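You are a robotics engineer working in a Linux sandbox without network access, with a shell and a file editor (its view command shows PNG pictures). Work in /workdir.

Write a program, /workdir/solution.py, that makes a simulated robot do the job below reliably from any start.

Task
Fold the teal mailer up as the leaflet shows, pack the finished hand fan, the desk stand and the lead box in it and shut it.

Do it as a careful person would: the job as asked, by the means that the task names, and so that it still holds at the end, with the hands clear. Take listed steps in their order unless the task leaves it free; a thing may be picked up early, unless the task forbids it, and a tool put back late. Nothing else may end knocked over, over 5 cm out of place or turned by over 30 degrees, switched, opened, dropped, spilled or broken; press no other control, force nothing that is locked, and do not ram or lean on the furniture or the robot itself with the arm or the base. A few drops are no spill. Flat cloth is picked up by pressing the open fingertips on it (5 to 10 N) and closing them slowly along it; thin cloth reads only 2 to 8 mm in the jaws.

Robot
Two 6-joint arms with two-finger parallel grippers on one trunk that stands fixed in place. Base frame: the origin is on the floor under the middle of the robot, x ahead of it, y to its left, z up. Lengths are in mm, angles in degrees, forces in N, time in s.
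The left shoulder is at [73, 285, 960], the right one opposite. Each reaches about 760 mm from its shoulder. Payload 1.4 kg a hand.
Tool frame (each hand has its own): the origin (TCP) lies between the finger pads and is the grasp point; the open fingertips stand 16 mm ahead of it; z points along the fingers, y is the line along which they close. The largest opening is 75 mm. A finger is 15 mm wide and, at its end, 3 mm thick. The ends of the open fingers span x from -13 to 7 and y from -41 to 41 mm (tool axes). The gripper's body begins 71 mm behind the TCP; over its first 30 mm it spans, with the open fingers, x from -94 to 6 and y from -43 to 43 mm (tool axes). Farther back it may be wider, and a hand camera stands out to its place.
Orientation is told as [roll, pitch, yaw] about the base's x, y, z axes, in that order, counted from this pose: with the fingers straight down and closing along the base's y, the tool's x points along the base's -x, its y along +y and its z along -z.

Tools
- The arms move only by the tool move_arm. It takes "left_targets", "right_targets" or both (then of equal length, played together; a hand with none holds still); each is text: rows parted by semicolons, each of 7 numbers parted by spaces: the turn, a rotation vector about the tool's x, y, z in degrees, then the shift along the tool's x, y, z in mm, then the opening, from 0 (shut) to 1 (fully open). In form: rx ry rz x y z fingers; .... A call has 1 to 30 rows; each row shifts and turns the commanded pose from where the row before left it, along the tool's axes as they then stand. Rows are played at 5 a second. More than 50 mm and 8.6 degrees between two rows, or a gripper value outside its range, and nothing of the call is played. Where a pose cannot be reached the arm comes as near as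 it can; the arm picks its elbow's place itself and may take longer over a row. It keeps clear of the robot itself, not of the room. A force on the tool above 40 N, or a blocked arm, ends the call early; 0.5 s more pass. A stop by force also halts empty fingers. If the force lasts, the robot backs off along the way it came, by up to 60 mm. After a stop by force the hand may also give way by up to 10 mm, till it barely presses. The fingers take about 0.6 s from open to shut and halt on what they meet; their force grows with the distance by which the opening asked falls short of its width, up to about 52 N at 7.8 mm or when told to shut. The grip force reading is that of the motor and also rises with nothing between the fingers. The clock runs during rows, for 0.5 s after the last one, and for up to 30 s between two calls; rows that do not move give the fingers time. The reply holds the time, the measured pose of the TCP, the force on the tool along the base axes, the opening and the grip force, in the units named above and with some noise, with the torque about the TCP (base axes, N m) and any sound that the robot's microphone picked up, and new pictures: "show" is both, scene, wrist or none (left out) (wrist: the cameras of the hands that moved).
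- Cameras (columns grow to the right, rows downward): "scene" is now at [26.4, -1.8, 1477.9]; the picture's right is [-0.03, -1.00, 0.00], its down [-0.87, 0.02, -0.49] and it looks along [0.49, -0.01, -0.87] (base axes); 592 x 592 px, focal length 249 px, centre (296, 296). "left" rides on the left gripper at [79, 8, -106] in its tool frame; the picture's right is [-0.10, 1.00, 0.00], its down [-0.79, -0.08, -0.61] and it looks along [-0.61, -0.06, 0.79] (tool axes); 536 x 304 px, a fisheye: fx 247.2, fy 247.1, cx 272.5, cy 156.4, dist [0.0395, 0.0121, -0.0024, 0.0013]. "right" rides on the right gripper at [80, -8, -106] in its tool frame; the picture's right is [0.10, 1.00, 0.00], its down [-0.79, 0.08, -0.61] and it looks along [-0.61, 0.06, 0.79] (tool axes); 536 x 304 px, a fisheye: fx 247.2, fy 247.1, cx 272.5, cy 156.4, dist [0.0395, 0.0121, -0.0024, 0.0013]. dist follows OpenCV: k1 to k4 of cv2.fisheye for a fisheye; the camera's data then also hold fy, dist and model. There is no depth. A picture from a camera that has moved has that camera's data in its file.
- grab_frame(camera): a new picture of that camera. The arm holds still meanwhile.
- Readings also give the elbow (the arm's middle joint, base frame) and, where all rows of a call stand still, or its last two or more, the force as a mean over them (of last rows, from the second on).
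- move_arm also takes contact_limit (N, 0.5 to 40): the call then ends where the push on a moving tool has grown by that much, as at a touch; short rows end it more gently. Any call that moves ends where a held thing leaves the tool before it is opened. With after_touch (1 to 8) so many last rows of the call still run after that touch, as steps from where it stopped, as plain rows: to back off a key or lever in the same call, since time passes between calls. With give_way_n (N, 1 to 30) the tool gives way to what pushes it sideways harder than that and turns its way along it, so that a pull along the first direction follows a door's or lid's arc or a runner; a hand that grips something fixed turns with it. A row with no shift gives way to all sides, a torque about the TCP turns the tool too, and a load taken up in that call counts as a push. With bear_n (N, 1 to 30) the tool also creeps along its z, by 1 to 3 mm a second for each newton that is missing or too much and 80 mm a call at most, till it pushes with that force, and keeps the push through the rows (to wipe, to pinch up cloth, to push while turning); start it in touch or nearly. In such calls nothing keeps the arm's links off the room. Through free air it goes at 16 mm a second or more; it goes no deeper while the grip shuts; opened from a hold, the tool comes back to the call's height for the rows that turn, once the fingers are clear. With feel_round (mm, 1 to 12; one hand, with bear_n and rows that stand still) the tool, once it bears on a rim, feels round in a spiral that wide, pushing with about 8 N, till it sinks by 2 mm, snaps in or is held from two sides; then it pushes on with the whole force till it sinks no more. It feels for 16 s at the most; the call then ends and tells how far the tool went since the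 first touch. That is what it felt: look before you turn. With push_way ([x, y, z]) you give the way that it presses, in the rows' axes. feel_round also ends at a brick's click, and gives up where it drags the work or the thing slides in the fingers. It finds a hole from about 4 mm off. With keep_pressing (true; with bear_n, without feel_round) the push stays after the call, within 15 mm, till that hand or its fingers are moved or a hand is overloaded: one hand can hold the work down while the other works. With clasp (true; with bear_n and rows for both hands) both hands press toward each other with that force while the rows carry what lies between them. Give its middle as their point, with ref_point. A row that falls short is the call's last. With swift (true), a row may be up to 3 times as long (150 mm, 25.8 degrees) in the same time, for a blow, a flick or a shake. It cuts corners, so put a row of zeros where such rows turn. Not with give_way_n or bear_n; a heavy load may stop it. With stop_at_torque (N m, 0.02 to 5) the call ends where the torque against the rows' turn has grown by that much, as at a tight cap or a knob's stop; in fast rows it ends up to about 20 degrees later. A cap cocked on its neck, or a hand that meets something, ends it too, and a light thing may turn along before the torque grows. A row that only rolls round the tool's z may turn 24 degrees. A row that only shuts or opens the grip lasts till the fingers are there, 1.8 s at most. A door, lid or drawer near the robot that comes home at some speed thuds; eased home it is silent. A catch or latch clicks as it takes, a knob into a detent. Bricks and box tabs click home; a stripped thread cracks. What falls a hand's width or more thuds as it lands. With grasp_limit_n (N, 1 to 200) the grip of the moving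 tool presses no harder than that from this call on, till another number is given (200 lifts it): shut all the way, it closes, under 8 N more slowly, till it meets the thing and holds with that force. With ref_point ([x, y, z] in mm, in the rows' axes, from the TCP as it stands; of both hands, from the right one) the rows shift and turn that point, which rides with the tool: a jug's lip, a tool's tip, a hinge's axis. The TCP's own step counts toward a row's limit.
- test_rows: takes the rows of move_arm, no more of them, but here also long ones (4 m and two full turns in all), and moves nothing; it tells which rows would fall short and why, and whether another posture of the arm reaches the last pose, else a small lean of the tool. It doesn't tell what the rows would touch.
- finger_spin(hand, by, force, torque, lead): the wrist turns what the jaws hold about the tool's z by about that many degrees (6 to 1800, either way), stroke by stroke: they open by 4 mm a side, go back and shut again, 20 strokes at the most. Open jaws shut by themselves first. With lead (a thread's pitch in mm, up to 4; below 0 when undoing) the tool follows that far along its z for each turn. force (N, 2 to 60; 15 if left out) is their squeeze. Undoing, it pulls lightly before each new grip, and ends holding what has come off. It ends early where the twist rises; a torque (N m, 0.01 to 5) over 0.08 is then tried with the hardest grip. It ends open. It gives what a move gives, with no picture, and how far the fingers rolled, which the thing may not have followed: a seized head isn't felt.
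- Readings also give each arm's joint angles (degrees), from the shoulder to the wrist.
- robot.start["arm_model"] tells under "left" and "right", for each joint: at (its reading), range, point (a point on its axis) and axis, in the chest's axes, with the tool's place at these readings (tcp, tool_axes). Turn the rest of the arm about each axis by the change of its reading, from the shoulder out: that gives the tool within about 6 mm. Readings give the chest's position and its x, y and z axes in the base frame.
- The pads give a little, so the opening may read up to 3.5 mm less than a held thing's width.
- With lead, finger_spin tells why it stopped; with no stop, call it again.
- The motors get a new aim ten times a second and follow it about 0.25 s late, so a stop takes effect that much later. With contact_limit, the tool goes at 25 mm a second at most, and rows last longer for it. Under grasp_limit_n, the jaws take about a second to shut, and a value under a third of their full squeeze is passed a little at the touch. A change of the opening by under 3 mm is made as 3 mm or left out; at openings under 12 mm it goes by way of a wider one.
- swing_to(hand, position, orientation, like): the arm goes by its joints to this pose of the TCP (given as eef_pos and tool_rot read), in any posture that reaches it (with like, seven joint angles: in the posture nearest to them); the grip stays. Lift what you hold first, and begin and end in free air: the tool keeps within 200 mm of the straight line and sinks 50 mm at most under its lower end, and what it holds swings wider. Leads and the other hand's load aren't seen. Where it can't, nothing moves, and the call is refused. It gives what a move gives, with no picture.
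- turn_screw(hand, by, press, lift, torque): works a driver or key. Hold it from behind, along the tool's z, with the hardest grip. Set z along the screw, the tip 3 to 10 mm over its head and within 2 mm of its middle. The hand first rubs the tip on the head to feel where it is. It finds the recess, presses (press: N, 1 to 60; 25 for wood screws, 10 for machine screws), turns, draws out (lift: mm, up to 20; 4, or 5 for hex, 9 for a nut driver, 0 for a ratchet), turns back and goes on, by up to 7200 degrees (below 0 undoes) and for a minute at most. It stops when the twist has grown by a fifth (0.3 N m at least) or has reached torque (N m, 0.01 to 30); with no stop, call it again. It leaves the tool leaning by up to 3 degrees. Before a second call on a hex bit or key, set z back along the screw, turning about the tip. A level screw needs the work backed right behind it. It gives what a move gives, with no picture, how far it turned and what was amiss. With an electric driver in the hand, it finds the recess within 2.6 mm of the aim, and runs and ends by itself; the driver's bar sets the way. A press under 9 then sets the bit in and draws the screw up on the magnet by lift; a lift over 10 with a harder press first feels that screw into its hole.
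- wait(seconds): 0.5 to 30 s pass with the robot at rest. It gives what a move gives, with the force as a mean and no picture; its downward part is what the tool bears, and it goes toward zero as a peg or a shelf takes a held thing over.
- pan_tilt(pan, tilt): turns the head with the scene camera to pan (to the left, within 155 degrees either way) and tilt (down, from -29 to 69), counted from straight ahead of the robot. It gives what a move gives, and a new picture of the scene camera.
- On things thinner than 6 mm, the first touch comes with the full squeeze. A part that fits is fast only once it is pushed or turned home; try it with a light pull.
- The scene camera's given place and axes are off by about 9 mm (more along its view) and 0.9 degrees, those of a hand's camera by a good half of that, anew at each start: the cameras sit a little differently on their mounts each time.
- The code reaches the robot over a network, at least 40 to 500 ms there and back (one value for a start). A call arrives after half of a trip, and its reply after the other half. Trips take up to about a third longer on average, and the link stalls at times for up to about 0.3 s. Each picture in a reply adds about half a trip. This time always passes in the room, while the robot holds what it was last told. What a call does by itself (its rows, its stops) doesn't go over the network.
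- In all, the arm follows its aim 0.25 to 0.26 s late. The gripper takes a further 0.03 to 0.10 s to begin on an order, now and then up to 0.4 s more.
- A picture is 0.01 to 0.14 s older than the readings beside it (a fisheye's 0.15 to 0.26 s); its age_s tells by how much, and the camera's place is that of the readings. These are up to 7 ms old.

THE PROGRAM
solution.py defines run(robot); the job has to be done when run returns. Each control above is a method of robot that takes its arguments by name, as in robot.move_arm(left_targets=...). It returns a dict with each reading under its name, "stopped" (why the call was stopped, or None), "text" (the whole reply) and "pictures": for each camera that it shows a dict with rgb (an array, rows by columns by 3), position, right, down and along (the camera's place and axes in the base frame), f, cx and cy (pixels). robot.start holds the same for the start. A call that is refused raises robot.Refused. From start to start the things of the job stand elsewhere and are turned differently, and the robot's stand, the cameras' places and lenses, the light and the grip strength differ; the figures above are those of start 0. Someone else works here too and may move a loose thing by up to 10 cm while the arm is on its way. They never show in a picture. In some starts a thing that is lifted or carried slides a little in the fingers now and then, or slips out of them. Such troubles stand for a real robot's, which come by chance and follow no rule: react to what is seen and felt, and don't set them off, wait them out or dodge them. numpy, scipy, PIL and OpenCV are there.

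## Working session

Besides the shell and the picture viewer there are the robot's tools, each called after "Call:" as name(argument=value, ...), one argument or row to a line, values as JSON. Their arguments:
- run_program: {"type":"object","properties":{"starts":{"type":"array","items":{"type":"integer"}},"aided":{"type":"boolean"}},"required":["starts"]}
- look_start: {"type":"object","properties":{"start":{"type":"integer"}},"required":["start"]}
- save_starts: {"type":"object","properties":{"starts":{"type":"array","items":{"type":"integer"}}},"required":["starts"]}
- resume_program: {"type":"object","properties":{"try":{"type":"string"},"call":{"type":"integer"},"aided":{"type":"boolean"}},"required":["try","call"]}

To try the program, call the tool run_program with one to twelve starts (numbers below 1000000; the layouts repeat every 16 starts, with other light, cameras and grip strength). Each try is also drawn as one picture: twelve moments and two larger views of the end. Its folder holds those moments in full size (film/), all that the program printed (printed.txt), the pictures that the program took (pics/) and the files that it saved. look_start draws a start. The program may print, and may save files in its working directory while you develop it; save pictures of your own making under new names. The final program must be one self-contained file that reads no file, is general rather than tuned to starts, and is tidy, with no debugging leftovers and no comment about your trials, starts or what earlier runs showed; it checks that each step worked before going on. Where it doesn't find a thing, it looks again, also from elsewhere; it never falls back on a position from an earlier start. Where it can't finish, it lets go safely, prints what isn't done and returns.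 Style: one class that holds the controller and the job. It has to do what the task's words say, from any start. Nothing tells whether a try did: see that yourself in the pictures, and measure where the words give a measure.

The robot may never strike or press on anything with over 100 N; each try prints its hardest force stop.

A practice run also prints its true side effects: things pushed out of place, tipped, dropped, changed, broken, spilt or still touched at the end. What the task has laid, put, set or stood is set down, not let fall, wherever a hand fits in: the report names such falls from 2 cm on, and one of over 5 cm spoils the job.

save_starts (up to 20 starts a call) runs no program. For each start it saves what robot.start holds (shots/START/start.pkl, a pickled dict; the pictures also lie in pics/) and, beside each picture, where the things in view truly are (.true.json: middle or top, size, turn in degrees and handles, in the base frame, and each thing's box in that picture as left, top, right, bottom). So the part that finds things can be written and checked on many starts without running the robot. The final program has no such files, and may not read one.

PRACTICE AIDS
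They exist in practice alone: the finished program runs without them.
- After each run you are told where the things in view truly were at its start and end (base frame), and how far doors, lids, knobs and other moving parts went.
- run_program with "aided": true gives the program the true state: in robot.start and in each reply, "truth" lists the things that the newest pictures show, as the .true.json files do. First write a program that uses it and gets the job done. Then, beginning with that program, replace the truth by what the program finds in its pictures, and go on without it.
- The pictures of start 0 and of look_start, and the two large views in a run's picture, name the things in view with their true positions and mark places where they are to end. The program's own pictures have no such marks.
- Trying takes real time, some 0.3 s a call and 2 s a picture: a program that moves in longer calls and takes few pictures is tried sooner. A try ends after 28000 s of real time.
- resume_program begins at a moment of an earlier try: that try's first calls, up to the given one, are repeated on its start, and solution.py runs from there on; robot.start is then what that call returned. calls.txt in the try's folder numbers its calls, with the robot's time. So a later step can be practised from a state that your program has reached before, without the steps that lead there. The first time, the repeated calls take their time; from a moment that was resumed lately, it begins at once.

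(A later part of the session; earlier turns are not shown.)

```bash
cd /workdir && cat dev/g1.py
```

```text
class Failed(Exception):
    """A step of the job could not be done."""


class MailerJob:
    def __init__(self, robot):
        self.robot = robot
        self.reading = robot.start
        self.command = {hand: self.read_pose(hand) for hand in HANDS}
        self.goal = dict(self.command)
        self.opening = {hand: min(1.0, self.reading[hand + '_opening'] / 75) for hand in HANDS}
        self.heading = {hand: np.zeros(6) for hand in HANDS}
        self.push = {hand: np.zeros(3) for hand in HANDS}
        self.trim = {hand: np.zeros(6) for hand in HANDS}
        self.error = {hand: np.zeros(24) for hand in HANDS}
        self.origin, self.yaw = vec(350, 0, TABLE), 0.0
        self.head = None

    # ------------------------------------------------------------------ the arms

    def call(self, control, **arguments):
        reply = getattr(self.robot, control)(**arguments)
        if 'left_eef_pos' in reply:
            self.reading = reply
        return reply

    def read_pose(self, hand):
        angles = Rotation.from_euler('xyz', self.reading[hand + '_tool_rot'], degrees=True)
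        return vec(*self.reading[hand + '_eef_pos']), angles.as_matrix() @ DOWN

    def read_joints(self, hand):
        q = inverse(hand, *self.read_pose(hand))
        return np.delete(vec(*self.reading[hand + '_joint angles']), 2) if q is None else q

    @staticmethod
    def weight_torque(hand, q):
        """The torque that a kilogram at the hand's middle puts on each joint."""
        _, R, J = forward(hand, q)
        return -9.81 * (J[2] + np.cross(J[3:].T, R @ vec(-0.04, 0, -0.11))[:, 2])

    def misreading(self, hand, q):
        """By how much the joints truly stand off their readings: an offset and a sag."""
        return self.error[hand][:6] + self.error[hand][6:12] * self.weight_torque(hand, q)

    def pose(self, hand):
        """Where the TCP truly is."""
        q = self.read_joints(hand)
        return forward(hand, q + self.misreading(hand, q))[:2]

    def joints_for(self, hand, p, R):
        """The readings at which the TCP truly has this pose."""
        q = inverse(hand, p, R)
        if q is None:
            raise Failed(f'the {hand} hand cannot reach {np.round(p)}')
        return q - self.misreading(hand, q - self.misreading(hand, q))

    def swing(self, hand, p, R):
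        """Go to a pose through free air, which also makes the commanded pose known."""
        q = self.joints_for(hand, p, R)
        self.heading[hand] = np.sign(q - self.read_joints(hand))
        self.command[hand] = forward(hand, q + FRICTION * self.heading[hand])[:2]
        angles = Rotation.from_matrix(self.command[hand][1] @ DOWN).as_euler('xyz', degrees=True)
        self.call('swing_to', hand=hand, position=self.command[hand][0].tolist(), orientation=angles.tolist(),
                  like=np.insert(q, 2, 0).tolist())
        self.goal[hand], self.push[hand], self.trim[hand] = (p, R), np.zeros(3), np.zeros(6)

    def move(self, left=None, right=None, step=25.0, show=None, **options):
        """Take one hand or both through waypoints (place, axes, opening, force on the work).

        What a waypoint leaves out stays as it is.  Each joint is led by what friction and the
        force will hold it back.
        """
        ways = {}
        for hand, way in (('left', left), ('right', right)):
            if way is not None:
                ways[hand] = [(*self.goal[hand], self.opening[hand], self.push[hand])]
                for point in way:
                    point = (*point, None, None, None, None)[:4]
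                    ways[hand].append(tuple(old if new is None else new for old, new in zip(ways[hand][-1], point)))
        rows = {hand: [] for hand in ways}
        for i in range(1, max(map(len, ways.values()))):
            legs = {hand: (way[min(i, len(way)) - 1], way[min(i, len(way) - 1)]) for hand, way in ways.items()}
            count = max(max(np.linalg.norm(b[0] - a[0]) / step, np.linalg.norm(to_rotvec(a[1].T @ b[1])) / 6.5,
                            np.linalg.norm(b[3] - a[3]) / 3, 1) for a, b in legs.values())
            for hand, (a, b) in legs.items():
                spin = to_rotvec(a[1].T @ b[1])
                rows[hand] += [(a[0] + t * (b[0] - a[0]), a[1] @ from_rotvec(t * spin), b[2], a[3] + t * (b[3] - a[3]))
                               for t in np.linspace(0, 1, math.ceil(count - 1e-6) + 1)[1:]]
        total = len(next(iter(rows.values())))
        for first in range(0, total, 24):
            aims = {hand: [self.aim(hand, *row) for row in rows[hand][first:first + 24]] for hand in ways}
            last = first + 24 >= total
            reply = self.play(aims, **options, **({'show': show} if show and last else {}))
            if reply['stopped']:
                break
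        return reply

    def aim(self, hand, p, R, opening, push):
        """The pose to command so that the hand comes to (p, R) and pushes with this force."""
        q = self.joints_for(hand, p, R)
        change = q - self.joints_for(hand, *self.goal[hand])
        self.heading[hand] = np.clip(self.heading[hand] + change / 0.15, -1, 1)
        self.goal[hand], self.opening[hand], self.push[hand] = (p, R), opening, push
        _, _, J = forward(hand, q)
        torque = J.T @ np.r_[push, np.cross(R[:, 2] * 0.016, push)]
        q = q + FRICTION * self.heading[hand] + torque / STIFFNESS + self.trim[hand]
        return (*forward(hand, np.clip(q, JOINT_RANGE[:, 0] + 1, JOINT_RANGE[:, 1] - 1))[:2], opening)

    def play(self, aims, **options):
        """Send commanded poses as rows, halving those that are too long for one row."""
        texts = {hand: [] for hand in aims}
        for i in range(len(next(iter(aims.values())))):
            parts = max(max(np.linalg.norm(aims[hand][i][0] - self.command[hand][0]) / 48,
                            np.linalg.norm(to_rotvec(self.command[hand][1].T @ aims[hand][i][1])) / 8.4, 1)
                        for hand in aims)
            parts = math.ceil(parts)
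            for hand in aims:
                (p0, R0), (p1, R1, opening) = self.command[hand], aims[hand][i]
                spin = to_rotvec(R0.T @ R1) / parts
                for k in range(parts):
                    shift = (R0 @ from_rotvec(spin * k)).T @ (p1 - p0) / parts
                    texts[hand].append(' '.join(f'{v:.3f}' for v in (*spin, *shift, opening)))
                self.command[hand] = (p1, R1)
        for first in range(0, len(texts[hand]), 30):
            reply = self.call('move_arm', **{h + '_targets': '; '.join(texts[h][first:first + 30]) for h in aims},
                              **options)
            if reply['stopped'] or 'short' in reply['text']:
                for h in aims:
                    self.command[h], self.goal[h] = self.read_pose(h), self.pose(h)
                    self.push[h], self.trim[h], self.heading[h] = np.zeros(3), np.zeros(6), np.zeros(6)
                return dict(reply, stopped=reply['stopped'] or 'fell short')
        return reply

    def settle(self, *hands, within=1.5, tries=3):
        """Take out what is left of the joints' lag while the hands are in free air."""
        for _ in range(tries):
            late = [h for h in hands if np.linalg.norm(self.pose(h)[0] - self.goal[h][0]) > within]
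            if not late:
                return
            for hand in late:
                lag = self.joints_for(hand, *self.goal[hand]) - self.read_joints(hand)
                far = np.abs(lag) > vec(0.08, 0.08, 0.1, 0.2, 0.2, 0.4)
                onward = far & (lag * self.heading[hand] > 0.9 * np.abs(lag))
                self.trim[hand] = np.clip(self.trim[hand] + np.where(onward, lag, 0), -2, 2)
                self.heading[hand] = np.where(far, np.sign(lag), self.heading[hand])
            self.move(**{hand: [()] for hand in late})

    # ------------------------------------------------------------------ frames

    def axes(self):
        return turn(Z, self.yaw)

    def to_base(self, point):
        return self.origin + np.asarray(point, float) @ self.axes().T

    def to_box(self, point):
        return (point - self.origin) @ self.axes()

    def at(self, point, R, opening=None, push=(0, 0, 0), spot=(0, 0, 16)):
        """The waypoint that puts a spot of the tool at a point of the box frame."""
        R = self.axes() @ R
        return self.to_base(point) - R @ vec(*spot), R, opening, self.axes() @ vec(*push)

    def where(self, hand, spot=(0, 0, 16)):
        p, R = self.pose(hand)
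        return self.to_box(p + R @ vec(*spot))

    # ------------------------------------------------------------------ the cameras

    def shot(self, camera, reply=None):
        """A picture, with the camera's calibrated place and axes added to it."""
        reply = reply or self.call('grab_frame', camera=camera)
        picture = dict(reply['pictures'][camera], name=camera)
        picture['teal'], picture['bright'], picture['blue'] = colours(picture)
        place, axes = vec(*picture['position']), camera_axes(picture)
        if camera == 'scene':
            picture['view'] = self.head or (place, axes)
        else:
            p, R = self.read_pose(camera)
            picture['joints'], picture['mount'] = self.read_joints(camera), (R.T @ (place - p), R.T @ axes)
            picture['view'] = self.hand_view(picture, self.error[camera])
        return picture

    def hand_view(self, picture, error):
        hand, q = picture['name'], picture['joints']
        p, R, _ = forward(hand, q + error[:6] + error[6:12] * self.weight_torque(hand, q))
        return p + R @ (picture['mount'][0] + error[12:15]), R @ from_rotvec(error[15:18]) @ picture['mount'][1]

    def find_blank(self, picture):
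        """Place the flat blank by laying its shape over the teal on the table."""
        cell = 4.0
        xs, ys = np.arange(-60, 980, cell), np.arange(-640, 640, cell)
        ground = np.stack(np.broadcast_arrays(xs[:, None], ys[None], TABLE), -1)
        teal = ((picture['teal'] > 0.12) & (picture['blue'] < 0.09)).astype(np.float32)
        teal = np.nan_to_num(sample(teal, project(picture, *picture['view'], ground)))
        best = (0.0,)
        for yaw in range(-70, 71, 2):
            shape = np.zeros((190, 190), np.float32)
            corners = (BLANK @ turn(Z, yaw)[:2, :2].T / cell + 95)[:, ::-1]
            cv2.fillPoly(shape, [np.round(corners * 16).astype(np.int32)], 1, shift=4)
            shape = (2 * shape - cv2.dilate(shape, np.ones((9, 9)))) / shape.sum()
            score = cv2.filter2D(teal, -1, shape, borderType=cv2.BORDER_CONSTANT)
            i, j = np.unravel_index(score.argmax(), score.shape)
            best = max(best, (score[i, j], xs[i], ys[j], yaw))
        if best[0] < 0.7:
            return False
        self.origin, self.yaw = vec(best[1], best[2], TABLE), float(best[3])
        return True

    def fit_blank(self, picture):
        """The camera's place and axes in the box frame, from the flat blank's outline.

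        Also gives the weight matrix of that estimate; None where too little of the outline shows.
        """
        points, ways = along_polygon(np.c_[BLANK, np.full(len(BLANK), CARD)], 6)
        outward = np.cross(Z, ways)
        place, axes = self.to_box(picture['view'][0]), self.axes().T @ picture['view'][1]
        spread = vec(20, 20, 20, 5, 5, 5) if picture['name'] != 'scene' else vec(15, 15, 15, 2, 2, 2)

        def pixels(x, p):
            return project(picture, place + x[:3], from_rotvec(x[3:]) @ axes, p)

        x = np.zeros(6)
        for reach in (30, 25, 20, 12, 8, 5, 4, 3) if picture['name'] != 'scene' else (8, 5, 3, 3):
            uv = pixels(x, points)
            normal = (pixels(x, points + ways) - uv)[:, ::-1] * vec(1, -1)
            normal /= np.linalg.norm(normal, axis=1)[:, None]
            normal *= np.sign(np.sum(normal * (pixels(x, points + outward) - uv), 1))[:, None]
            s = np.arange(-reach - 3, reach + 3.1, 0.5)
            line = uv[:, None] + s[None, :, None] * normal[:, None]
            teal, bright = sample(picture['teal'], line), sample(picture['bright'], line)
            border = (teal[:, :-12] > 0.13) & (teal[:, 12:] < 0.04) & (bright[:, 12:] > 0.9 * bright[:, :-12])
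            drop = np.nan_to_num(np.where(border, teal[:, 4:-8] - teal[:, 8:-4], 0))
            drop *= np.exp(-0.5 * (s[6:-6] / reach) ** 2)
            good = drop.max(1) > 0.03
            if good.sum() < 40:
                return None
            first = drop.argmax(1)[good]
            across = np.take_along_axis(teal[good], first[:, None] + np.arange(13), 1)
            share = np.clip((across - across[:, -1:]) / (across[:, :1] - across[:, -1:]), 0, 1).sum(1)
            found = uv[good] + (s[first] + 0.5 * share - 0.25)[:, None] * normal[good]
            prior = (reach / 3 / spread) ** 2
            for _ in range(4):
                miss = np.array([np.sum((pixels(x + 0.01 * d, points[good]) - found) * normal[good], 1)
                                 for d in np.vstack([np.zeros(6), np.eye(6)])])
                slope, weight = (miss[1:] - miss[0]) / 0.01, 1 / (1 + (4 * miss[0] / reach) ** 2)
                information = (slope * weight) @ slope.T + np.diag(prior)
                x = x - np.linalg.solve(information, slope @ (weight * miss[0]) + prior * x)
        if np.median(np.abs(miss[0])) > 0.8:
            return None
        return place + x[:3], from_rotvec(x[3:]) @ axes, information

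    @staticmethod
    def find_fingertips(pictures):
        """The pixels of the two open fingertips: the ends of what is dark in all of the pictures."""
        green = np.percentile([p['rgb'][..., 1] for p in pictures], 70, axis=0).astype(np.float32)
        green = cv2.resize(cv2.GaussianBlur(green, (0, 0), 0.6), None, fx=4, fy=4, interpolation=cv2.INTER_CUBIC)
        tips = []
        for sign in (-1, 1):
            u, v = np.round(4 * project(pictures[0], *pictures[0]['mount'], vec(7, 39 * sign, 16))).astype(int)
            window = green[v - 100:v + 200, u - 130:u + 130]
            dark = window < (np.percentile(window, 3) + np.percentile(window, 65)) / 2
            _, labels = cv2.connectedComponents(dark.astype(np.uint8))
            finger = np.bincount(labels[-1][labels[-1] > 0], minlength=1).argmax()
            rows, columns = np.nonzero((labels == finger) & dark)
            if not len(rows) or rows.min() == 0:
                return None
            tips.append(vec(columns[rows < rows.min() + 6].mean() + 0.5 + u - 130, rows.min() + v - 100) / 4)
        return np.array(tips)

    def solve_calibration(self, sights, tips):
        """Fit both arms' misreadings, their cameras' mounts and the blank's place to the sights."""
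        spread = np.r_[1, 2.5, 2.5, 3, 1.5, 2, 0.01, 0.6, 0.5, 0.6, 0.6, 0.1, 4, 4, 5, 0.4, 0.4, 0.4]
        usual = np.r_[np.zeros(6), 0, 0.3, 0, 0.9, 0.6, 0, np.zeros(6)]
        loose = np.diag(vec(1.0, 1.0, 1.0, 0.2, 0.2, 0.2) ** 2)
        weights = [np.linalg.cholesky(np.linalg.inv(np.linalg.inv(fit[2]) + loose)).T for _, fit in sights]

        def misses(x):
            errors = {'left': x[:18], 'right': x[18:36]}
            origin, axes = vec(x[36], x[37], TABLE), turn(Z, x[38])
            out = [(errors[hand] - usual) / spread for hand in HANDS]
            for (picture, fit), weight in zip(sights, weights):
                hand = picture['name']
                place, view = picture['view'] if hand == 'scene' else self.hand_view(picture, errors[hand])
                miss = np.r_[(place - origin) @ axes - fit[0], to_rotvec(axes.T @ view @ fit[1].T)]
                out.append(miss / vec(7, 7, 8, 0.7, 0.7, 0.7) if hand == 'scene' else weight @ miss)
            for hand in HANDS:
                picture = next(p for p, _ in sights if p['name'] == hand)
                place, view = picture['mount'][0] + errors[hand][12:15], from_rotvec(errors[hand][15:18])
                seen = project(picture, place, view @ picture['mount'][1], np.array([[7, -39, 16], [7, 39, 16]]))
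                out.append((seen - tips[hand]).ravel() / 0.5)
            return np.concatenate(out)

        x = np.r_[self.error['left'][:18], self.error['right'][:18], self.origin[:2], self.yaw]
        for _ in range(3):
            miss = misses(x)
            slope = np.array([misses(x + 0.01 * d) - miss for d in np.eye(len(x))]) / 0.01
            x = x - np.linalg.solve(slope @ slope.T, slope @ miss)
        self.error = {'left': x[:18], 'right': x[18:36]}
        self.origin, self.yaw = vec(x[36], x[37], TABLE), x[38]
        return misses(x)[36:]

    def park(self, *hands):
        self.move(**{hand: [(vec(240, 430 * SIDE[hand], 960), DOWN, 1.0, np.zeros(3))] for hand in hands}, step=45)

    def calibrate(self):
        """Find the blank and use it as the target that calibrates the arms and all three cameras."""
        for hand in HANDS:
            self.swing(hand, vec(240, 430 * SIDE[hand], 960), DOWN)
        scene = self.shot('scene', self.call('pan_tilt', pan=0, tilt=58))
        if not self.find_blank(scene):
            raise Failed('the mailer was not found')
        sights, tips = [(scene, self.fit_blank(scene))], {}
        views = [((-10, 150, 90), 10, 0, 0), ((20, 120, 60), 45, 30, 0), ((60, 130, 90), 85, 0, 25),
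                 ((150, 60, 70), 30, 0, -25), ((40, 10, 100), 50, -20, 10), ((0, 190, 50), 0, 35, -10)]
        for hand in HANDS:
            s, pictures = SIDE[hand], []
            for (x, y, z), yaw, inward, ahead in views:
                R = turn(X, -s * inward) @ turn(Y, -ahead) @ turn(Z, -s * yaw) @ DOWN
                point = self.to_base((x, s * y, z)) - 16 * R[:, 2]
                if slack(hand, point, R) > 8:
                    self.move(**{hand: [(point, R, 1.0), ()]}, step=45)
                    pictures.append(self.shot(hand))
            self.park(hand)
            tips[hand] = self.find_fingertips(pictures)
            sights += [(p, fit) for p in pictures for fit in [self.fit_blank(p)] if fit]
        miss = self.solve_calibration(sights, tips)
        self.head = self.to_base(sights[0][1][0]), self.axes() @ sights[0][1][1]
        self.goal = {hand: self.pose(hand) for hand in HANDS}
        self.debug('calibrated', len(sights), np.round(np.std(miss), 2), np.round(np.abs(miss).max(), 2), self.origin, self.yaw)
```

```bash
cd /workdir && cat dev/g2.py dev/dbg.py dev/mk.py dev/e10.py
```

```text
    # ------------------------------------------------------------------ hand poses in the box frame

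    def way(self, hand, point, lean, opening=None, push=(0, 0, 0), spot=TIP):
        """A waypoint that is told as for the left hand, and mirrored for the right one.

        The lean is (outward, toward the robot, camera turned outward); the spot of the tool
        comes to the point.
        """
        mirror = vec(1, SIDE[hand], 1)
        R = from_rotvec(vec(-lean[0], -lean[1], 0)) @ turn(Z, -lean[2]) @ DOWN
        return self.at(mirror * point, R * mirror * mirror[:, None], opening, mirror * push, mirror * spot)

    def go(self, hand, *points, **options):
        return self.move(**{hand: [self.way(hand, *point) for point in points]}, **options)

    def hold(self, hand, point, lean, force=26):
        """Press the box's floor down with the shut fingertips."""
        x, y = point
        self.go(hand, ((x - 40, y + 120, 130), lean, 0), ((x - 10, y + 20, 95), lean), ((x, y, 20), lean), step=40)
        self.go(hand, ((x, y, 3), lean, 0, (0, 0, -4)), ((x, y, 3), lean, 0, (0, 0, -force)), step=8)
        self.held = hand, (x, y), lean

    def let_go(self):
        hand, (x, y), lean = self.held
        self.go(hand, ((x, y, 3), lean), ((x - 10, y + 20, 95), lean), ((x - 40, y + 120, 130), lean), step=35)
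        self.held = None

    def raise_edge(self, hand, hinge, outward, length, lean, force, angle, spot):
        """Lift a flat panel by friction: the pad of an open finger presses on its cut edge."""
        hinge, outward = vec(*hinge), vec(*outward)

        def point(a, beyond=0.0, high=0.0):
            return hinge + (length + beyond) * (outward * cosd(a) + Z * sind(a)) + Z * high

        self.go(hand, (point(0, 12, 90), lean, 1, (0, 0, 0), spot), (point(0, 10, 14), lean, 1, (0, 0, 0), spot), step=40)
        self.settle(hand)
        self.go(hand, (point(0, 9), lean, 1, (0, 0, -2), spot), (point(0), lean, 1, -3 * outward - Z, spot),
                (point(0), lean, 1, -force * outward, spot), step=5)
        self.note_step('edge', hand, spot)
        self.go(hand, *[(point(a), lean, 1, -force * np.interp(a, (10, 60), (1, 0.5)) * outward, spot)
                        for a in np.arange(5, angle + 1, 5)], step=8)
        self.note_step('raised', hand, spot)
        return point

    def raise_back_wall(self, hand):
        self.hold(OTHER[hand], (-35, 0), (20, 35, 115))
        point = self.raise_edge(hand, (92, 109.8, 0), Y, 60.2, (6, 0, 0), 5, 70, OUTER_TIP)
        self.call('wait', seconds=2)
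        self.go(hand, (point(70, 0, 0) + 25 * Y, (6, 0, 0), 1, (0, 0, 0), OUTER_TIP), ((100, 200, 70), (20, 0, 0), 1),
                ((100, 200, 60), (40, 0, 0), 0), ((102, 195, 8), (56, 12, 0), 0), step=35)
        self.note_step('ear', hand)
        self.mark('bw-ear')
        self.settle(hand)
        spot = (7, -3, 16)

        def point(a, y, force):
            radial, normal = vec(cosd(a), 0, sind(a)), vec(-sind(a), 0, cosd(a))
            lean = np.interp(a, (60, 90, 143), (56, 52, 35)), np.interp(a, (15, 75), (12, 0)), 0
            return vec(64, y, 1.5) + np.interp(a, (60, 120), (40, 48)) * radial - 1.5 * normal, lean, 0, force * normal, spot

        self.go(hand, ((98, 124, 8), (56, 12, 0), 0, (0, -2, 0), spot), step=12)
        self.note_step('under', hand, spot)
        for part in ((15, 30), (45, 60), (75, 90), (105, 120), (135, 143)):
            self.go(hand, *[point(a, np.interp(a, (10, 45), (120, 92)), 2 + a / 30) for a in part], step=10)
            self.note_step(f'bw {part[-1]}', hand, spot)
        self.go(hand, (*point(143, 92, 0)[:3], (-6, 0, -14), spot))
        self.call('wait', seconds=5)
        self.note_step('pressed', hand, spot)
        self.go(hand, *[point(a, 92, 0) for a in (143, 120, 95, 70)], point(65, 200, 0), ((60, 270, 80), (30, 0, 0)),
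                ((-60, 270, 130), (20, 0, 30)))
        self.let_go()
        self.note_step('back wall', hand)

    def raise_front_wall(self, hand):
        self.go(hand, ((-130, 200, 130), (28, 0, 90), 1), step=40)
        self.hold(OTHER[hand], (28, 70), (24, 20, 90))
        lean, spot = (28, 3, 90), (7, 37.5, 16)
        self.raise_edge(hand, (-64, 60, 0), -X, 64.3, lean, 9, 60, spot)

        def point(a, radius, force):
            radial, normal = vec(-cosd(a), 0, sind(a)), vec(sind(a), 0, cosd(a))
            return vec(-64, 60, 1.5) + radius * radial - 1.5 * normal, lean, 1, force * normal, spot

        for part in (((70, 58), (80, 50), (90, 46)), ((110, 46), (130, 46), (143, 46))):
            self.go(hand, *[point(a, r, 2 + a / 30) for a, r in part], step=10)
            self.note_step(f'fw {part[-1]}', hand, spot)
        self.go(hand, (*point(143, 46, 0)[:3], (6, 0, -14), spot))
        self.call('wait', seconds=5)
        self.note_step('pressed', hand, spot)
        self.go(hand, *[point(a, 46, 0) for a in (143, 120, 95, 70)], ((-85, 70, 110), lean, 1, (0, 0, 0), spot),
                ((-90, 220, 130), lean))
        self.note_step('front wall', hand)
import pickle, time, base64
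np.set_printoptions(precision=1, suppress=True, linewidth=200)
_log=open('log.txt','w')
def print(*a):
    _log.write(' '.join(map(str,a))+'\n'); _log.flush()
KEEP=None
class Dev(MailerJob):
    ncall=0
    def __init__(s,robot,state=None):
        s.truth={}; s.rec=[]; s.snaps={}
        super().__init__(robot); s.note(robot.start)
        if state:
            s.__dict__.update(pickle.loads(base64.b64decode(state)))
    def note(s,r):
        for t in r.get('truth') or []: s.truth[t['name'].replace('teal mailer ','')]=dict(t,t=r.get('t'),n=s.ncall+1)
    def snap(s):
        s.snaps[s.ncall]=pickle.dumps({k:v for k,v in s.__dict__.items() if k not in('robot','reading','rec','snaps')})
    def call(s,control,**a):
        r=super().call(control,**a); s.note(r); s.ncall+=1
        extra=[l for l in r['text'].split('\n') if not l.startswith(('t:','left_','right_','chest','head','left joints','right joints','stops so far'))]
        if r.get('stopped') or (extra and control!='grab_frame'): print('  #',s.ncall,control,'TEXT',r.get('stopped'),extra)
        if (r.get('stopped') and 'force' in r['stopped'] or 'out of reach' in r['text']) and not getattr(s,'tough',0): raise RuntimeError('stop')
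        s.rec.append(dict(n=s.ncall,control=control,args=a,cmd=dict(s.command),goal=dict(s.goal),push=dict(s.push),heading=dict(s.heading),r={k:v for k,v in r.items() if k!='pictures'},pics={k:{a:b for a,b in v.items() if a!='rgb'} for k,v in r.get('pictures',{}).items()},box=(s.origin,s.yaw)))
        return r
    def mark(s,tag):
        s.snap(); print('== MARK',tag,'call',s.ncall,'t',s.reading['t'])
    def save(s):
        pickle.dump(dict(rec=s.rec,snaps=s.snaps),open('rec.pkl','wb'))
    def ang(s,tag=''):
        t=s.reading['t']; m=s.truth.get('teal mailer')
        if not m: return
        short=lambda n:''.join(w[0] for w in n.split())
        print(f'[{s.ncall}]',tag,'| box',*(int(v) for v in m['centre']),int(m['yaw']+90),m['tilt'],' '.join(f"{short(n)}={v['now']:.0f}" for n,v in sorted(s.truth.items()) if 'now' in v and v['t']==t and abs(v['now'])>=1))
    def rep(s,h,spot=(0,0,16)):
        p,R=s.pose(h); g,G=s.goal[h]
        return f"{h[0]} {s.where(h,spot)} e={s.axes().T@(p+R@vec(*spot)-g-G@vec(*spot))} r={np.linalg.norm(to_rotvec(R@G.T)):.1f} F={s.axes().T@vec(*s.reading[h+'_wrist_force'])} o={s.reading[h+'_opening']}"
    def note_step(s,tag,hand,spot=(0,0,16),cam=None):
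        s.call('grab_frame',camera='scene'); n=s.ncall
        if cam or getattr(s,'wrist',0): s.call('grab_frame',camera=hand)
        m=s.truth['teal mailer']; short=lambda n:''.join(w[0] for w in n.split()).replace('llw','lwing').replace('rlw','rwing')
        t=s.reading['t']
        print(f"[{n} {t:.0f}s] {tag}:",s.rep(hand,vec(*spot)*vec(1,SIDE[hand],1)),'| box',*(int(v) for v in m['centre']),int(m['yaw']+90),m['tilt'],' '.join(f"{short(k)}={v['now']:.0f}" for k,v in sorted(s.truth.items()) if 'now' in v and v['n']>=n and abs(v['now'])>=2))
    def debug(s,*a): print(*a)
    def truebox(s):
        m=s.truth['teal mailer']; s.origin=vec(*m['centre'][:2],TABLE)+getattr(s,'dO',0); s.yaw=m['yaw']+90+getattr(s,'dY',0)
    def tie(s):
        m=s.truth['teal mailer']; s.dO=s.origin-vec(*m['centre'][:2],TABLE); s.dY=s.yaw-m['yaw']-90; print('tie',s.dO,s.dY)
def run(robot):
    s=Dev(robot,globals().get('STATE'))
    try: exp(s)
    except Exception:
        import traceback; print(''.join(l for l in traceback.format_exc().splitlines(1) if not l.lstrip().startswith(('~','^','File')))[-700:])
    s.mark('end'); s.save()
#!/usr/bin/env python3
# mk.py exp.py [run_dir call]  -> builds a development solution.py
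import sys,pickle,base64,glob
src=''.join(open(f).read() for f in sorted(glob.glob('/workdir/dev/g[0-8].py')))+open('/workdir/dev/dbg.py').read()+'\n'+open('/workdir/dev/'+sys.argv[1]).read()
if len(sys.argv)>2:
    run=sorted(glob.glob(f'/workdir/runs/{sys.argv[2]}*'))[0]
    sn=pickle.load(open(run+'/rec.pkl','rb'))['snaps']; n=int(sys.argv[3]) if len(sys.argv)>3 else max(sn)
    src+='\nSTATE=%r\n'%base64.b64encode(sn[n]).decode(); print(run.split('/')[-1],'call',n)
open('/workdir/solution.py','w').write(src); compile(src,'s','exec')
def exp(s):
    s.calibrate(); s.tie(); s.mark('cal')
    s.go('right',((60,220,130),(6,0,0),1),step=40)
    s.raise_back_wall('right'); s.truebox(); s.mark('bw')
    s.raise_front_wall('right'); s.truebox(); s.mark('fw')
```

```bash
cd /workdir && cat dev/sim.py dev/cl.py dev/plan.py dev/sheet.py
```

```text
import sys,glob,json,pickle
exec(''.join(open(f).read() for f in sorted(glob.glob('/workdir/dev/g[0-8].py'))))
from scipy.spatial import ConvexHull,cKDTree
np.set_printoptions(precision=1,suppress=True,linewidth=200)
def boxv(x,y,z): return np.array([[a,b,c] for a in x for b in y for c in z],float)
def cyl(a,b,r,n=12):
    a=vec(*a);b=vec(*b);d=unit(b-a);u=unit(np.cross(d,[.3,.5,.8]));v=np.cross(d,u)
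    return np.array([e+r*(u*np.cos(t)+v*np.sin(t)) for e in(a,b) for t in np.arange(n)*2*np.pi/n])
def frames(hand,q):
    s=SIDE[hand]
    pts=np.array([[60,0,960],[80,0,960],[80,0,1224],[325,0,1284],[399,0,1284],[399,0,1284]],float)+300*s*Y
    axes=np.array([-s*Z,Y,Y,Y,s*Z,-s*X]);T=from_rotvec(axes*(q-vec(0,0,90,0,90,0))[:,None]);R=np.eye(3);p=np.zeros(3);out=[]
    for i in range(6):
        p,R=R@(pts[i]-T[i]@pts[i])+p,R@T[i]; out.append((p+R@(300*s*Y),R))
    return out
def handparts(hand,g):
    o=37.5*g; P={}
    for sg,n in ((1,'f+'),(-1,'f-')):
        a=np.array([[7,0,16],[-7,0,16],[7,3,16],[-7,3,16],[8,0,-18],[8,12,-18],[-35,0,-22],[-35,11,-22],[10,0,-52],[10,24,-52],[-50,0,-52],[-50,24,-52]],float)
        b=np.array([[-35,0,-22],[-35,11,-22],[-58,0,-38],[-58,22,-38],[-95,0,-50],[-95,34,-50],[-95,0,-66],[-95,34,-66],[10,0,-52],[10,24,-52],[10,0,-62],[10,24,-62]],float)
        for v,m in ((a,n),(b,n+'root')): P[m]=(v+[0,o,0])*[1,sg,1]
    P['plate']=boxv((-94,6),(-43,43),(-85,-62)); P['block']=boxv((-94,-70),(-15,15),(-106,-85))
    P['motor']=cyl((-44,0,-85),(-44,0,-195),29)
    y=8*SIDE[hand]; P['rod']=boxv((-20,85),(y-5,y+5),(-125,-115))
    P['cam']=(boxv((-14,14),(-14,14),(-22,2))@turn(Y,-37.5).T)+[79,y,-106]
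    return P
def parts(hand,p,R,g):
    P={k:v@R.T+p for k,v in handparts(hand,g).items()}
    q=inverse(hand,p,R)
    if q is None: return P
    F=frames(hand,q); tr=lambda v,i:v@F[i][1].T+F[i][0]
    P['m5']=tr(cyl((399,0,1284+33),(399,0,1284+88),30),3)
    P['l4']=tr(np.vstack([cyl((325,-33,1284),(325,33,1284),32),boxv((360,375),(-25,25),(1284,1284+70))]),3)
    P['fore']=tr(np.vstack([boxv((130,),(-33,33),(1248,1320)),boxv((300,),(-27,27),(1258,1312))]),2)
    P['elbow']=tr(np.vstack([cyl((80,-45,1224),(80,45,1224),42),boxv((100,140),(-40,40),(1250,1325))]),2)
    P['upper']=tr(boxv((50,110),(-33,33),(990,1200)),1)
    return P
def surface(v,d=5):
    H=ConvexHull(v);out=[]
    for t in v[H.simplices]:
        n=int(max(np.linalg.norm(t-np.roll(t,1,0),axis=1))/d)+1
        i,j=np.meshgrid(np.arange(n+1),np.arange(n+1));m=i+j<=n
        out.append(t[0]+np.outer(i[m]/n,t[1]-t[0])+np.outer(j[m]/n,t[2]-t[0]))
    P=np.vstack(out); return P[np.unique(np.round(P/(d*.7)).astype(int),axis=0,return_index=True)[1]]
def gjk(A,B):
    "distance between convex vertex sets (0 when they overlap)"
    from scipy.optimize import nnls
    D=(A[:,None]-B[None]).reshape(-1,3); w,_=nnls(np.vstack([D.T,np.full(len(D),1e4)]),np.r_[0,0,0,1e4]); return np.linalg.norm(w@D)
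def gap(P,Q,skip=()):
    best=(1e9,'','')
    c=[(np.linalg.norm(a.mean(0)-b.mean(0))-np.linalg.norm(a-a.mean(0),axis=1).max()-np.linalg.norm(b-b.mean(0),axis=1).max(),k,l) for k,a in P.items() for l,b in Q.items() if k not in skip and l not in skip and (k,l) not in skip]
    for lb,k,l in sorted(c):
        if lb>best[0]: break
        best=min(best,(round(float(gjk(P[k],Q[l])),1),k,l))
    return best
WING=[(133,101.7),(137.5,116),(147,131),(165,147.5),(185,158),(228,158),(249,101.7)]
def panels(a):
    "a: dict of hinge angles (fw bw lid tf, l/r + fe be ow wt iw lw) -> convex slabs in the box frame"
    out={}
    def hinge(T,pt,ax,name):
        R=turn(ax,a.get(name,0)); pt=vec(*pt,1.5); return (T[0]+T[1]@(pt-R@pt),T[1]@R)
    def put(n,T,poly): out[n]=np.array([[x,y,z] for z in(0,3) for x,y in poly],float)@T[1].T+T[0]
    I=(np.zeros(3),np.eye(3)); rc=lambda x0,x1,w:[(x0,-w),(x1,-w),(x1,w),(x0,w)]
    put('base',I,rc(-64,64,113.3)); fw=hinge(I,(-64,0),Y,'fw');put('fw',fw,rc(-128.3,-64,109.8))
    bw=hinge(I,(64,0),-Y,'bw');put('bw',bw,rc(64,129,109.8)); lid=hinge(bw,(129,0),-Y,'lid');put('lid',lid,rc(129,253.7,101.7))
    put('tf',hinge(lid,(253.7,0),-Y,'tf'),[(253.7,-98),(297,-98),(308,-93),(312,-83),(312,83),(308,93),(297,98),(253.7,98)])
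    for s,n in((1,'l'),(-1,'r')):
        m=lambda P,sx=1:[(x*sx,y*s) for x,y in P]; ear=[(67,109.8),(125.8,109.8),(125.8,144),(112,170),(70,170),(67,167)]
        put(n+'fe',hinge(fw,(0,s*109.8),s*X,n+'fe'),m(ear,-1)); put(n+'be',hinge(bw,(0,s*109.8),s*X,n+'be'),m(ear))
        ow=hinge(I,(0,s*113.3),s*X,n+'ow');put(n+'ow',ow,m([(-65.5,113.3),(65.5,113.3),(65.5,178.3),(-65.5,178.3)]))
        wt=hinge(ow,(0,s*178.3),s*X,n+'wt');put(n+'wt',wt,m([(-61.5,178.3),(61.5,178.3),(61.5,185),(-61.5,185)]))
        put(n+'iw',hinge(wt,(0,s*185),s*X,n+'iw'),m([(-61.5,185),(61.5,185),(59,249),(-59,249)]))
        put(n+'lw',hinge(lid,(0,s*101.7),s*X,n+'lw'),m(WING))
    return out
def draw(groups,eye,target,size=440,scale=0.9):
    d=unit(vec(*target)-vec(*eye)); r=unit(np.cross(d,Z if abs(d[2])<.99 else X)); dn=np.cross(d,r); A=np.column_stack([r,dn,d])
    im=np.full((size,size,3),235,np.uint8); zb=np.full((size,size),1e9); yy,xx=np.mgrid[:size,:size]
    for P,col in groups:
        for k,v in P.items():
            c=(v-vec(*target))@A*scale+[size/2,size/2,0]; H=ConvexHull(c); m=np.zeros((size,size),np.uint8)
            o=ConvexHull(c[:,:2]).vertices; cv2.fillPoly(m,[np.round(c[o,:2]).astype(np.int32)],1); idx=np.nonzero(m)
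            E=H.equations[H.equations[:,2]<-1e-3]
            if not len(idx[0]) or not len(E): continue
            zz=-(E[:,0,None]*idx[1]+E[:,1,None]*idx[0]+E[:,3,None])/E[:,2,None]; f=zz.argmax(0); z=np.minimum(zz.max(0),c[:,2].max()); ok=z<zb[idx]
            sh=0.6+0.4*(E[:,:3]@unit([-.4,-.7,-.6])); zb[idx[0][ok],idx[1][ok]]=z[ok]; im[idx[0][ok],idx[1][ok]]=np.clip(sh[f[ok],None]*np.array(col),0,255)
    return im
O=vec(360,0,TABLE)
def tp(pt,R,g,spot=(0,0,16)): return (O+vec(*pt)-R@vec(*spot),R,g)
def scene(a,L=None,Rr=None):
    g=[({k:v+O for k,v in panels(a).items()},(170,180,60))]
    if L: g.append((parts('left',*L),(90,90,200)))
    if Rr: g.append((parts('right',*Rr),(200,120,90)))
    return g
def sheet(scenes,views=((-1,-.35,.6),),fn='a',size=340,scale=0.7,tgt=(20,0,70)):
    ims=[]
    for g in scenes:
        for v in views: ims.append(draw(g,O+vec(*tgt)+vec(*v)*1000,O+vec(*tgt),size,scale))
    n=min(len(ims),1380//size)
    while len(ims)%n: ims.append(ims[0]*0)
    cv2.imwrite(f'/workdir/view/{fn}.png',np.vstack([np.hstack(ims[i:i+n]) for i in range(0,len(ims),n)]))
def loadpic(path):
    d=json.load(open(path+'.json')); d={k:(np.array(v) if isinstance(v,list) else v) for k,v in d.items()}
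    d['rgb']=cv2.imread(path+'.png')[...,::-1].copy(); return d
def rpose(r,h): return vec(*r[h+'_eef_pos']),Rotation.from_euler('xyz',r[h+'_tool_rot'],degrees=True).as_matrix()@DOWN,r[h+'_opening']/75
exec(open('/workdir/dev/sim.py').read())
import functools
M=np.diag([1.,-1,1])
def G(hand,out=0,near=0,yaw=0):
    R=from_rotvec(vec(-out,-near,0))@turn(Z,-yaw)@DOWN
    return R if hand=='left' else M@R@M
@functools.lru_cache(None)
def hsurf(hand,g):
    P={k:surface(v,4 if k[0]=='f' else 7) for k,v in handparts(hand,g).items()}
    return np.vstack(list(P.values())),np.concatenate([[k]*len(v) for k,v in P.items()])
LK={'m5':(3,surface(cyl((399,0,1284+33),(399,0,1284+98),30),10)),'l4':(3,surface(np.vstack([cyl((325,-33,1284),(325,33,1284),32),boxv((360,375),(-25,25),(1284,1284+70))]),10)),
 'fore':(2,surface(np.vstack([boxv((130,),(-33,33),(1248,1320)),boxv((300,),(-27,27),(1258,1312))]),14))}
def cloud(hand,p,R,g):
    P,N=hsurf(hand,round(g,1)); P=[P@R.T+p]; N=[N]; q=inverse(hand,p,R)
    if q is not None:
        F=frames(hand,q)
        for k,(i,v) in LK.items(): P.append(v@F[i][1].T+F[i][0]); N.append([k]*len(v))
    return np.vstack(P),np.concatenate(N)
@functools.lru_cache(64)
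def _ptree(items,skip):
    P={k:surface(v,4) for k,v in panels(dict(items)).items() if k not in skip}
    return cKDTree(np.vstack(list(P.values()))),np.concatenate([[k]*len(v) for k,v in P.items()])
def ptree(a,skip=()): return _ptree(tuple(sorted(a.items())),tuple(skip))
def HP(hand,pt,o,g=0,spot=(0,0,16),box=(350,0,0)):
    "pt and spot are given for the left hand and mirrored for the right"
    m=vec(1,SIDE[hand],1); A=turn(Z,box[2]); R=A@G(hand,*o)
    return vec(box[0],box[1],TABLE)+A@(vec(*pt)*m)-R@(vec(*spot)*m),R,g
def clear(hand,pose,a,skip=(),box=(350,0,0),tip=0):
    P,N=cloud(hand,*pose); P=(P-vec(box[0],box[1],TABLE))@turn(Z,box[2]); T,L=ptree(a,skip)
    if tip:
        z=((P@turn(Z,box[2]).T+vec(box[0],box[1],TABLE))-pose[0])@pose[1][:,2]; k=(z<16-tip)|~np.char.startswith(N,'f'); k|=N=='fore'; P,N=P[k],N[k]
    d,i=T.query(P,distance_upper_bound=60); j=d.argmin(); body=~np.isin(N,('f+','f-'))
    return (round(min(d[j],60),1),N[j],L[i[j]] if d[j]<60 else '-',round(P[body,2].min()))
def arms(L,R):
    A,NA=cloud('left',*L); B,NB=cloud('right',*R); d,i=cKDTree(A).query(B,distance_upper_bound=120); j=d.argmin()
    return (round(min(d[j],120)),NA[i[j]] if d[j]<120 else '-',NB[j])
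BOXES=[(x,y,w) for x in (310,400) for y in (-40,50) for w in (-8,8)]
def sl(hand,pt,o,g=0,spot=(0,0,16),boxes=BOXES):
    out=[]
    for b in boxes:
        p,R,_=HP(hand,pt,o,g,spot,b); w=p-166.3*R[:,2]-44*R[:,0]
        out.append(min(slack(hand,p,R),(np.hypot(max(w[0],0),max(abs(w[1])-90,0))-115)/3))
    return round(min(out))
exec(open('/workdir/dev/cl.py').read())
class Plan(MailerJob):
    "checks the waypoints of the stages offline"
    def __init__(s,box=(350,0,0)):
        s.origin,s.yaw,s.box=vec(box[0],box[1],TABLE),box[2],box
        s.goal={h:(vec(240,430*SIDE[h],960),DOWN) for h in HANDS}; s.opening={h:1 for h in HANDS}; s.a={}; s.skip=('base',); s.worst={}; s.verbose=0; s.poses=[]; s.held=None
        s.angle=s.a
    def call(s,*a,**k): return {'stopped':None}
    def settle(s,*a,**k): pass
    def mark(s,t): pass
    def pose(s,h): return s.goal[h]
    def move(s,left=None,right=None,**k):
        W={h:w for h,w in (('left',left),('right',right)) if w}
        for i in range(max(map(len,W.values()))):
            old=dict(s.goal)
            for h,w in W.items():
                p=(*w[min(i,len(w)-1)],None,None,None,None)[:4]
                s.goal[h]=tuple(o if n is None else n for o,n in zip(s.goal[h],p)); s.opening[h]=s.opening[h] if p[2] is None else p[2]
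            n=int(max(np.linalg.norm(s.goal[h][0]-old[h][0]) for h in W)/40)+1
            for t in np.linspace(0,1,n+1)[1:]:
                P={h:(old[h][0]+t*(s.goal[h][0]-old[h][0]),old[h][1]@from_rotvec(t*to_rotvec(old[h][1].T@s.goal[h][1])),s.opening[h]) for h in HANDS}
                s.check(P,W)
            s.poses.append((dict(s.a),P))
        return {'stopped':None}
    def check(s,P,W):
        def up(k,v):
            if k not in s.worst or v[0]<s.worst[k][0]: s.worst[k]=v
        up('arms',arms(P['left'],P['right']))
        for h in W:
            p,R,g=P[h]; w=p-166.3*R[:,2]-44*R[:,0]; at=tuple(int(v) for v in s.to_box(p+16*R[:,2]))
            up('slack',(round(slack(h,p,R)),h[0],at)); up('trunk',(round(np.hypot(max(w[0],0),max(abs(w[1])-90,0))),h[0]))
            c=clear(h,P[h],s.a,s.skip,s.box); up('box',(*c[:3],h[0],at)); up('low',(c[3],h[0]))
    def note_step(s,tag,hand=None,spot=None,cam=None):
        if s.worst: print(f'{tag:12s}',str(s.worst).replace('np.float64','').replace('np.str_','').replace("'",'').replace('(','').replace(')',''))
        s.worst={}
        if hasattr(s,'hook'): s.hook(tag)
import cv2,numpy as np,glob,sys,os
# sheet.py run cam first last [x0 y0 x1 y1 scale] 
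run=sorted(glob.glob(f'/workdir/runs/{int(sys.argv[1]):03d}_*'))[0]; cam=sys.argv[2]
sel=sys.argv[3]
fs=sorted(glob.glob(f'{run}/pics/*_{cam}.png'),key=lambda f:int(os.path.basename(f).split('_')[0]))
num=lambda f:int(os.path.basename(f).split('_')[0])
if ':' in sel:
    a,b,*st=map(int,sel.split(':')); fs=[f for f in fs if a<=num(f)<=b][::st[0] if st else 1]
else:
    fs=[f for f in fs if num(f) in map(int,sel.split(','))]
crop=list(map(float,sys.argv[4:9])) if len(sys.argv)>4 else None
ims=[]
for f in fs:
    im=cv2.imread(f)
    if 'scene' not in f: im=cv2.rotate(im,cv2.ROTATE_180)
    if crop:
        x0,y0,x1,y1=map(int,crop[:4]); im=cv2.resize(im[y0:y1,x0:x1],None,fx=crop[4],fy=crop[4],interpolation=cv2.INTER_CUBIC)
    im=(255*(im/255.)**0.8).astype(np.uint8)
    cv2.putText(im,os.path.basename(f)[:-4],(3,14),0,0.5,(0,255,255),1); ims.append(im)
n=max(1,min(len(ims),1400//ims[0].shape[1]))
while len(ims)%n: ims.append(ims[0]*0)
out=np.vstack([np.hstack(ims[i:i+n]) for i in range(0,len(ims),n)])
cv2.imwrite('/workdir/view/'+os.environ.get('O','a')+'.png',out); print(len(fs),out.shape)
```

```bash
cd /workdir && ls view runs shots | head -80; ls runs/013_start4 runs/013_start4/pics | head -50; cat runs/013_start4/log.txt | head -50
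```

```text
runs:
002_start4
003_start4
004_start4
005_start4
006_start4
007_start15
007_start4
008_start15
009_start0
009_start10
009_start15
009_start5
010_start15
011_start15
012_start15
013_start4
014_start4

shots:
0
1
10
11
12
13
14
15
2
3
4
5
6
7
8
9

view:
a.png
all0.png
all1.png
b.png
leaf.png
mosaic.png
runs/013_start4:
calls.txt
film
film.png
log.txt
pics
printed.txt
rec.pkl
solution.py

runs/013_start4/pics:
000_left.json
000_left.png
000_right.json
000_right.png
000_scene.json
000_scene.png
003_scene.json
003_scene.png
005_left.json
005_left.png
008_left.json
008_left.png
010_left.json
010_left.png
013_left.json
013_left.png
015_left.json
015_left.png
019_right.json
019_right.png
022_right.json
022_right.png
024_right.json
024_right.png
027_right.json
027_right.png
040_scene.json
040_scene.png
042_scene.json
042_scene.png
046_scene.json
046_scene.png
051_scene.json
051_scene.png
053_scene.json
053_scene.png
055_scene.json
055_scene.png
057_scene.json
calibrated 10 1.21 3.47 [328.4  34.8 740. ] -4.936799349781899
tie [ 4.4 -8.2  0. ] -0.9367993497818929
== MARK cal call 23 t 36.6
  # 25 move_arm TEXT None ["left hand out of reach, approached as far as the arm can: row 22 (row 22: the arm would meet the robot's body; short by 9.0 mm and 0.0 degrees)"]
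  # 26 move_arm TEXT None ["left hand out of reach, approached as far as the arm can: row 17 (row 17: the arm would meet the robot's body; short by 10.0 mm and 2.0 degrees)", 'the left wrist leant on something, up to 4 N']
[32 55s] edge: r [  93.4 -151.9    4.5] e=[ 1.4 18.1  4.5] r=2.9 F=[-1.6 -2.7  0.5] o=75.1 | box 321 59 741 -2 0 
[34 59s] raised: r [  95.1 -117.8   62.2] e=[ 3.1 12.6  5.6] r=3.0 F=[-2.1 -1.9 -0.7] o=75.1 | box 321 61 741 -1 0 
[37 65s] ear: r [  94.2 -197.8    2.3] e=[-7.8 -2.8 -5.7] r=2.6 F=[0.5 0.5 0.4] o=0.0 | box 321 61 741 -1 0 
== MARK bw-ear call 37 t 64.6
[42 69s] under: r [  94.9 -117.5   16. ] e=[-3.1  6.5  8. ] r=2.3 F=[-2.  -0.3  1.4] o=0.0 | box 321 61 741 -1 0 
[44 71s] bw 30: r [ 95.1 -99.7  28.3] e=[-4.3  4.3  8.1] r=2.4 F=[-0.4 -0.7 -1. ] o=0.0 | box 321 61 741 -1 0 
[46 72s] bw 60: r [ 71.4 -87.   40.2] e=[-13.9   5.    4.8] r=4.1 F=[-1.2  0.1 -0.6] o=0.0 | box 321 61 741 -1 0 
[48 74s] bw 90: r [ 34.7 -89.8  45.1] e=[-30.8   2.2  -0.4] r=7.9 F=[ 1.6  0.1 -2. ] o=0.0 | box 321 61 741 -1 0 
[50 76s] bw 120: r [  1.7 -97.4  34.8] e=[-39.6  -5.4  -9.1] r=8.7 F=[ 1.9 -0.2 -2.2] o=0.0 | box 321 61 741 -1 0 
[52 77s] bw 143: r [ -11.7 -105.7   15.1] e=[-38.3 -13.7 -16.5] r=8.4 F=[ 1.6 -0.1 -1.8] o=0.0 | box 321 61 741 -1 0 
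[55 84s] pressed: r [ -22.4 -113.9    7.7] e=[-49.  -21.9 -23.9] r=10.6 F=[4.  0.  5.7] o=0.0 | box 321 61 741 -1 0 
  # 58 move_arm TEXT None ["left hand out of reach, approached as far as the arm can: row 1 (row 1: the arm would meet the robot's body; short by 7.0 mm and 2.0 degrees)"]
[59 92s] back wall: r [ -63.  -268.9  131.6] e=[-3.   1.1  1.6] r=1.3 F=[ 1.3 -0.9  0.4] o=0.0 | box 322 60 741 -1 0 
== MARK bw call 59 t 91.8
  # 62 move_arm TEXT stopped in row 11 (left hand): the force on the tool passed its limit at 46 N (the readings are from after the stop); the commanded pose is now the measured one ['stopped in row 11 (left hand): the force on the tool passed its limit at 46 N (the readings are from after the stop); the commanded pose is now the measured one']
Traceback (most recent call last):
  File "solution.py", line 619, in run
    try: exp(s)
         ~~~^^^
  File "solution.py", line 628, in exp
    s.raise_front_wall('right'); s.truebox(); s.mark('fw')
    ~~~~~~~~~~~~~~~~~~^^^^^^^^^
  File "solution.py", line 553, in raise_front_wall
    self.hold(OTHER[hand], (28, 70), (24, 20, 90))
    ~~~~~~~~~^^^^^^^^^^^^^^^^^^^^^^^^^^^^^^^^^^^^^
  File "solution.py", line 497, in hold
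    self.go(hand, ((x, y, 3), lean, 0, (0, 0, -4)), ((x, y, 3), lean, 0, (0, 0, -force)), step=8)
    ~~~~~~~^^^^^^^^^^^^^^^^^^^^^^^^^^^^^^^^^^^^^^^^^^^^^^^^^^^^^^^^^^^^^^^^^^^^^^^^^^^^^^^^^^^^^^
  File "solution.py", line 491, in go
    return self.move(**{hand: [self.way(hand, *point) for point in points]}, **options)
           ~~~~~~~~~^^^^^^^^^^^^^^^^^^^^^^^^^^^^^^^^^^^^^^^^^^^^^^^^^^^^^^^^^^^^^^^^^^^
  File "solution.py", line 237, in move
    reply = self.play(aims, **options, **({'show': show} if show and last else {}))
  File "solution.py", line 269, in play
    reply = self.call('move_arm', **{h + '_targets': '; '.join(texts[h][first:first + 30]) for h in aims},
  File "solution.py", line 591, in call
    if r.get('stopped') and 'force' in r['stopped'] and not getattr(s,'tough',0): raise RuntimeError('force stop')
                                                                                  ^^^^^^^^^^^^^^^^^^^^^^^^^^^^^^^^
RuntimeError: force stop

== MARK end call 62 t 100.7
```

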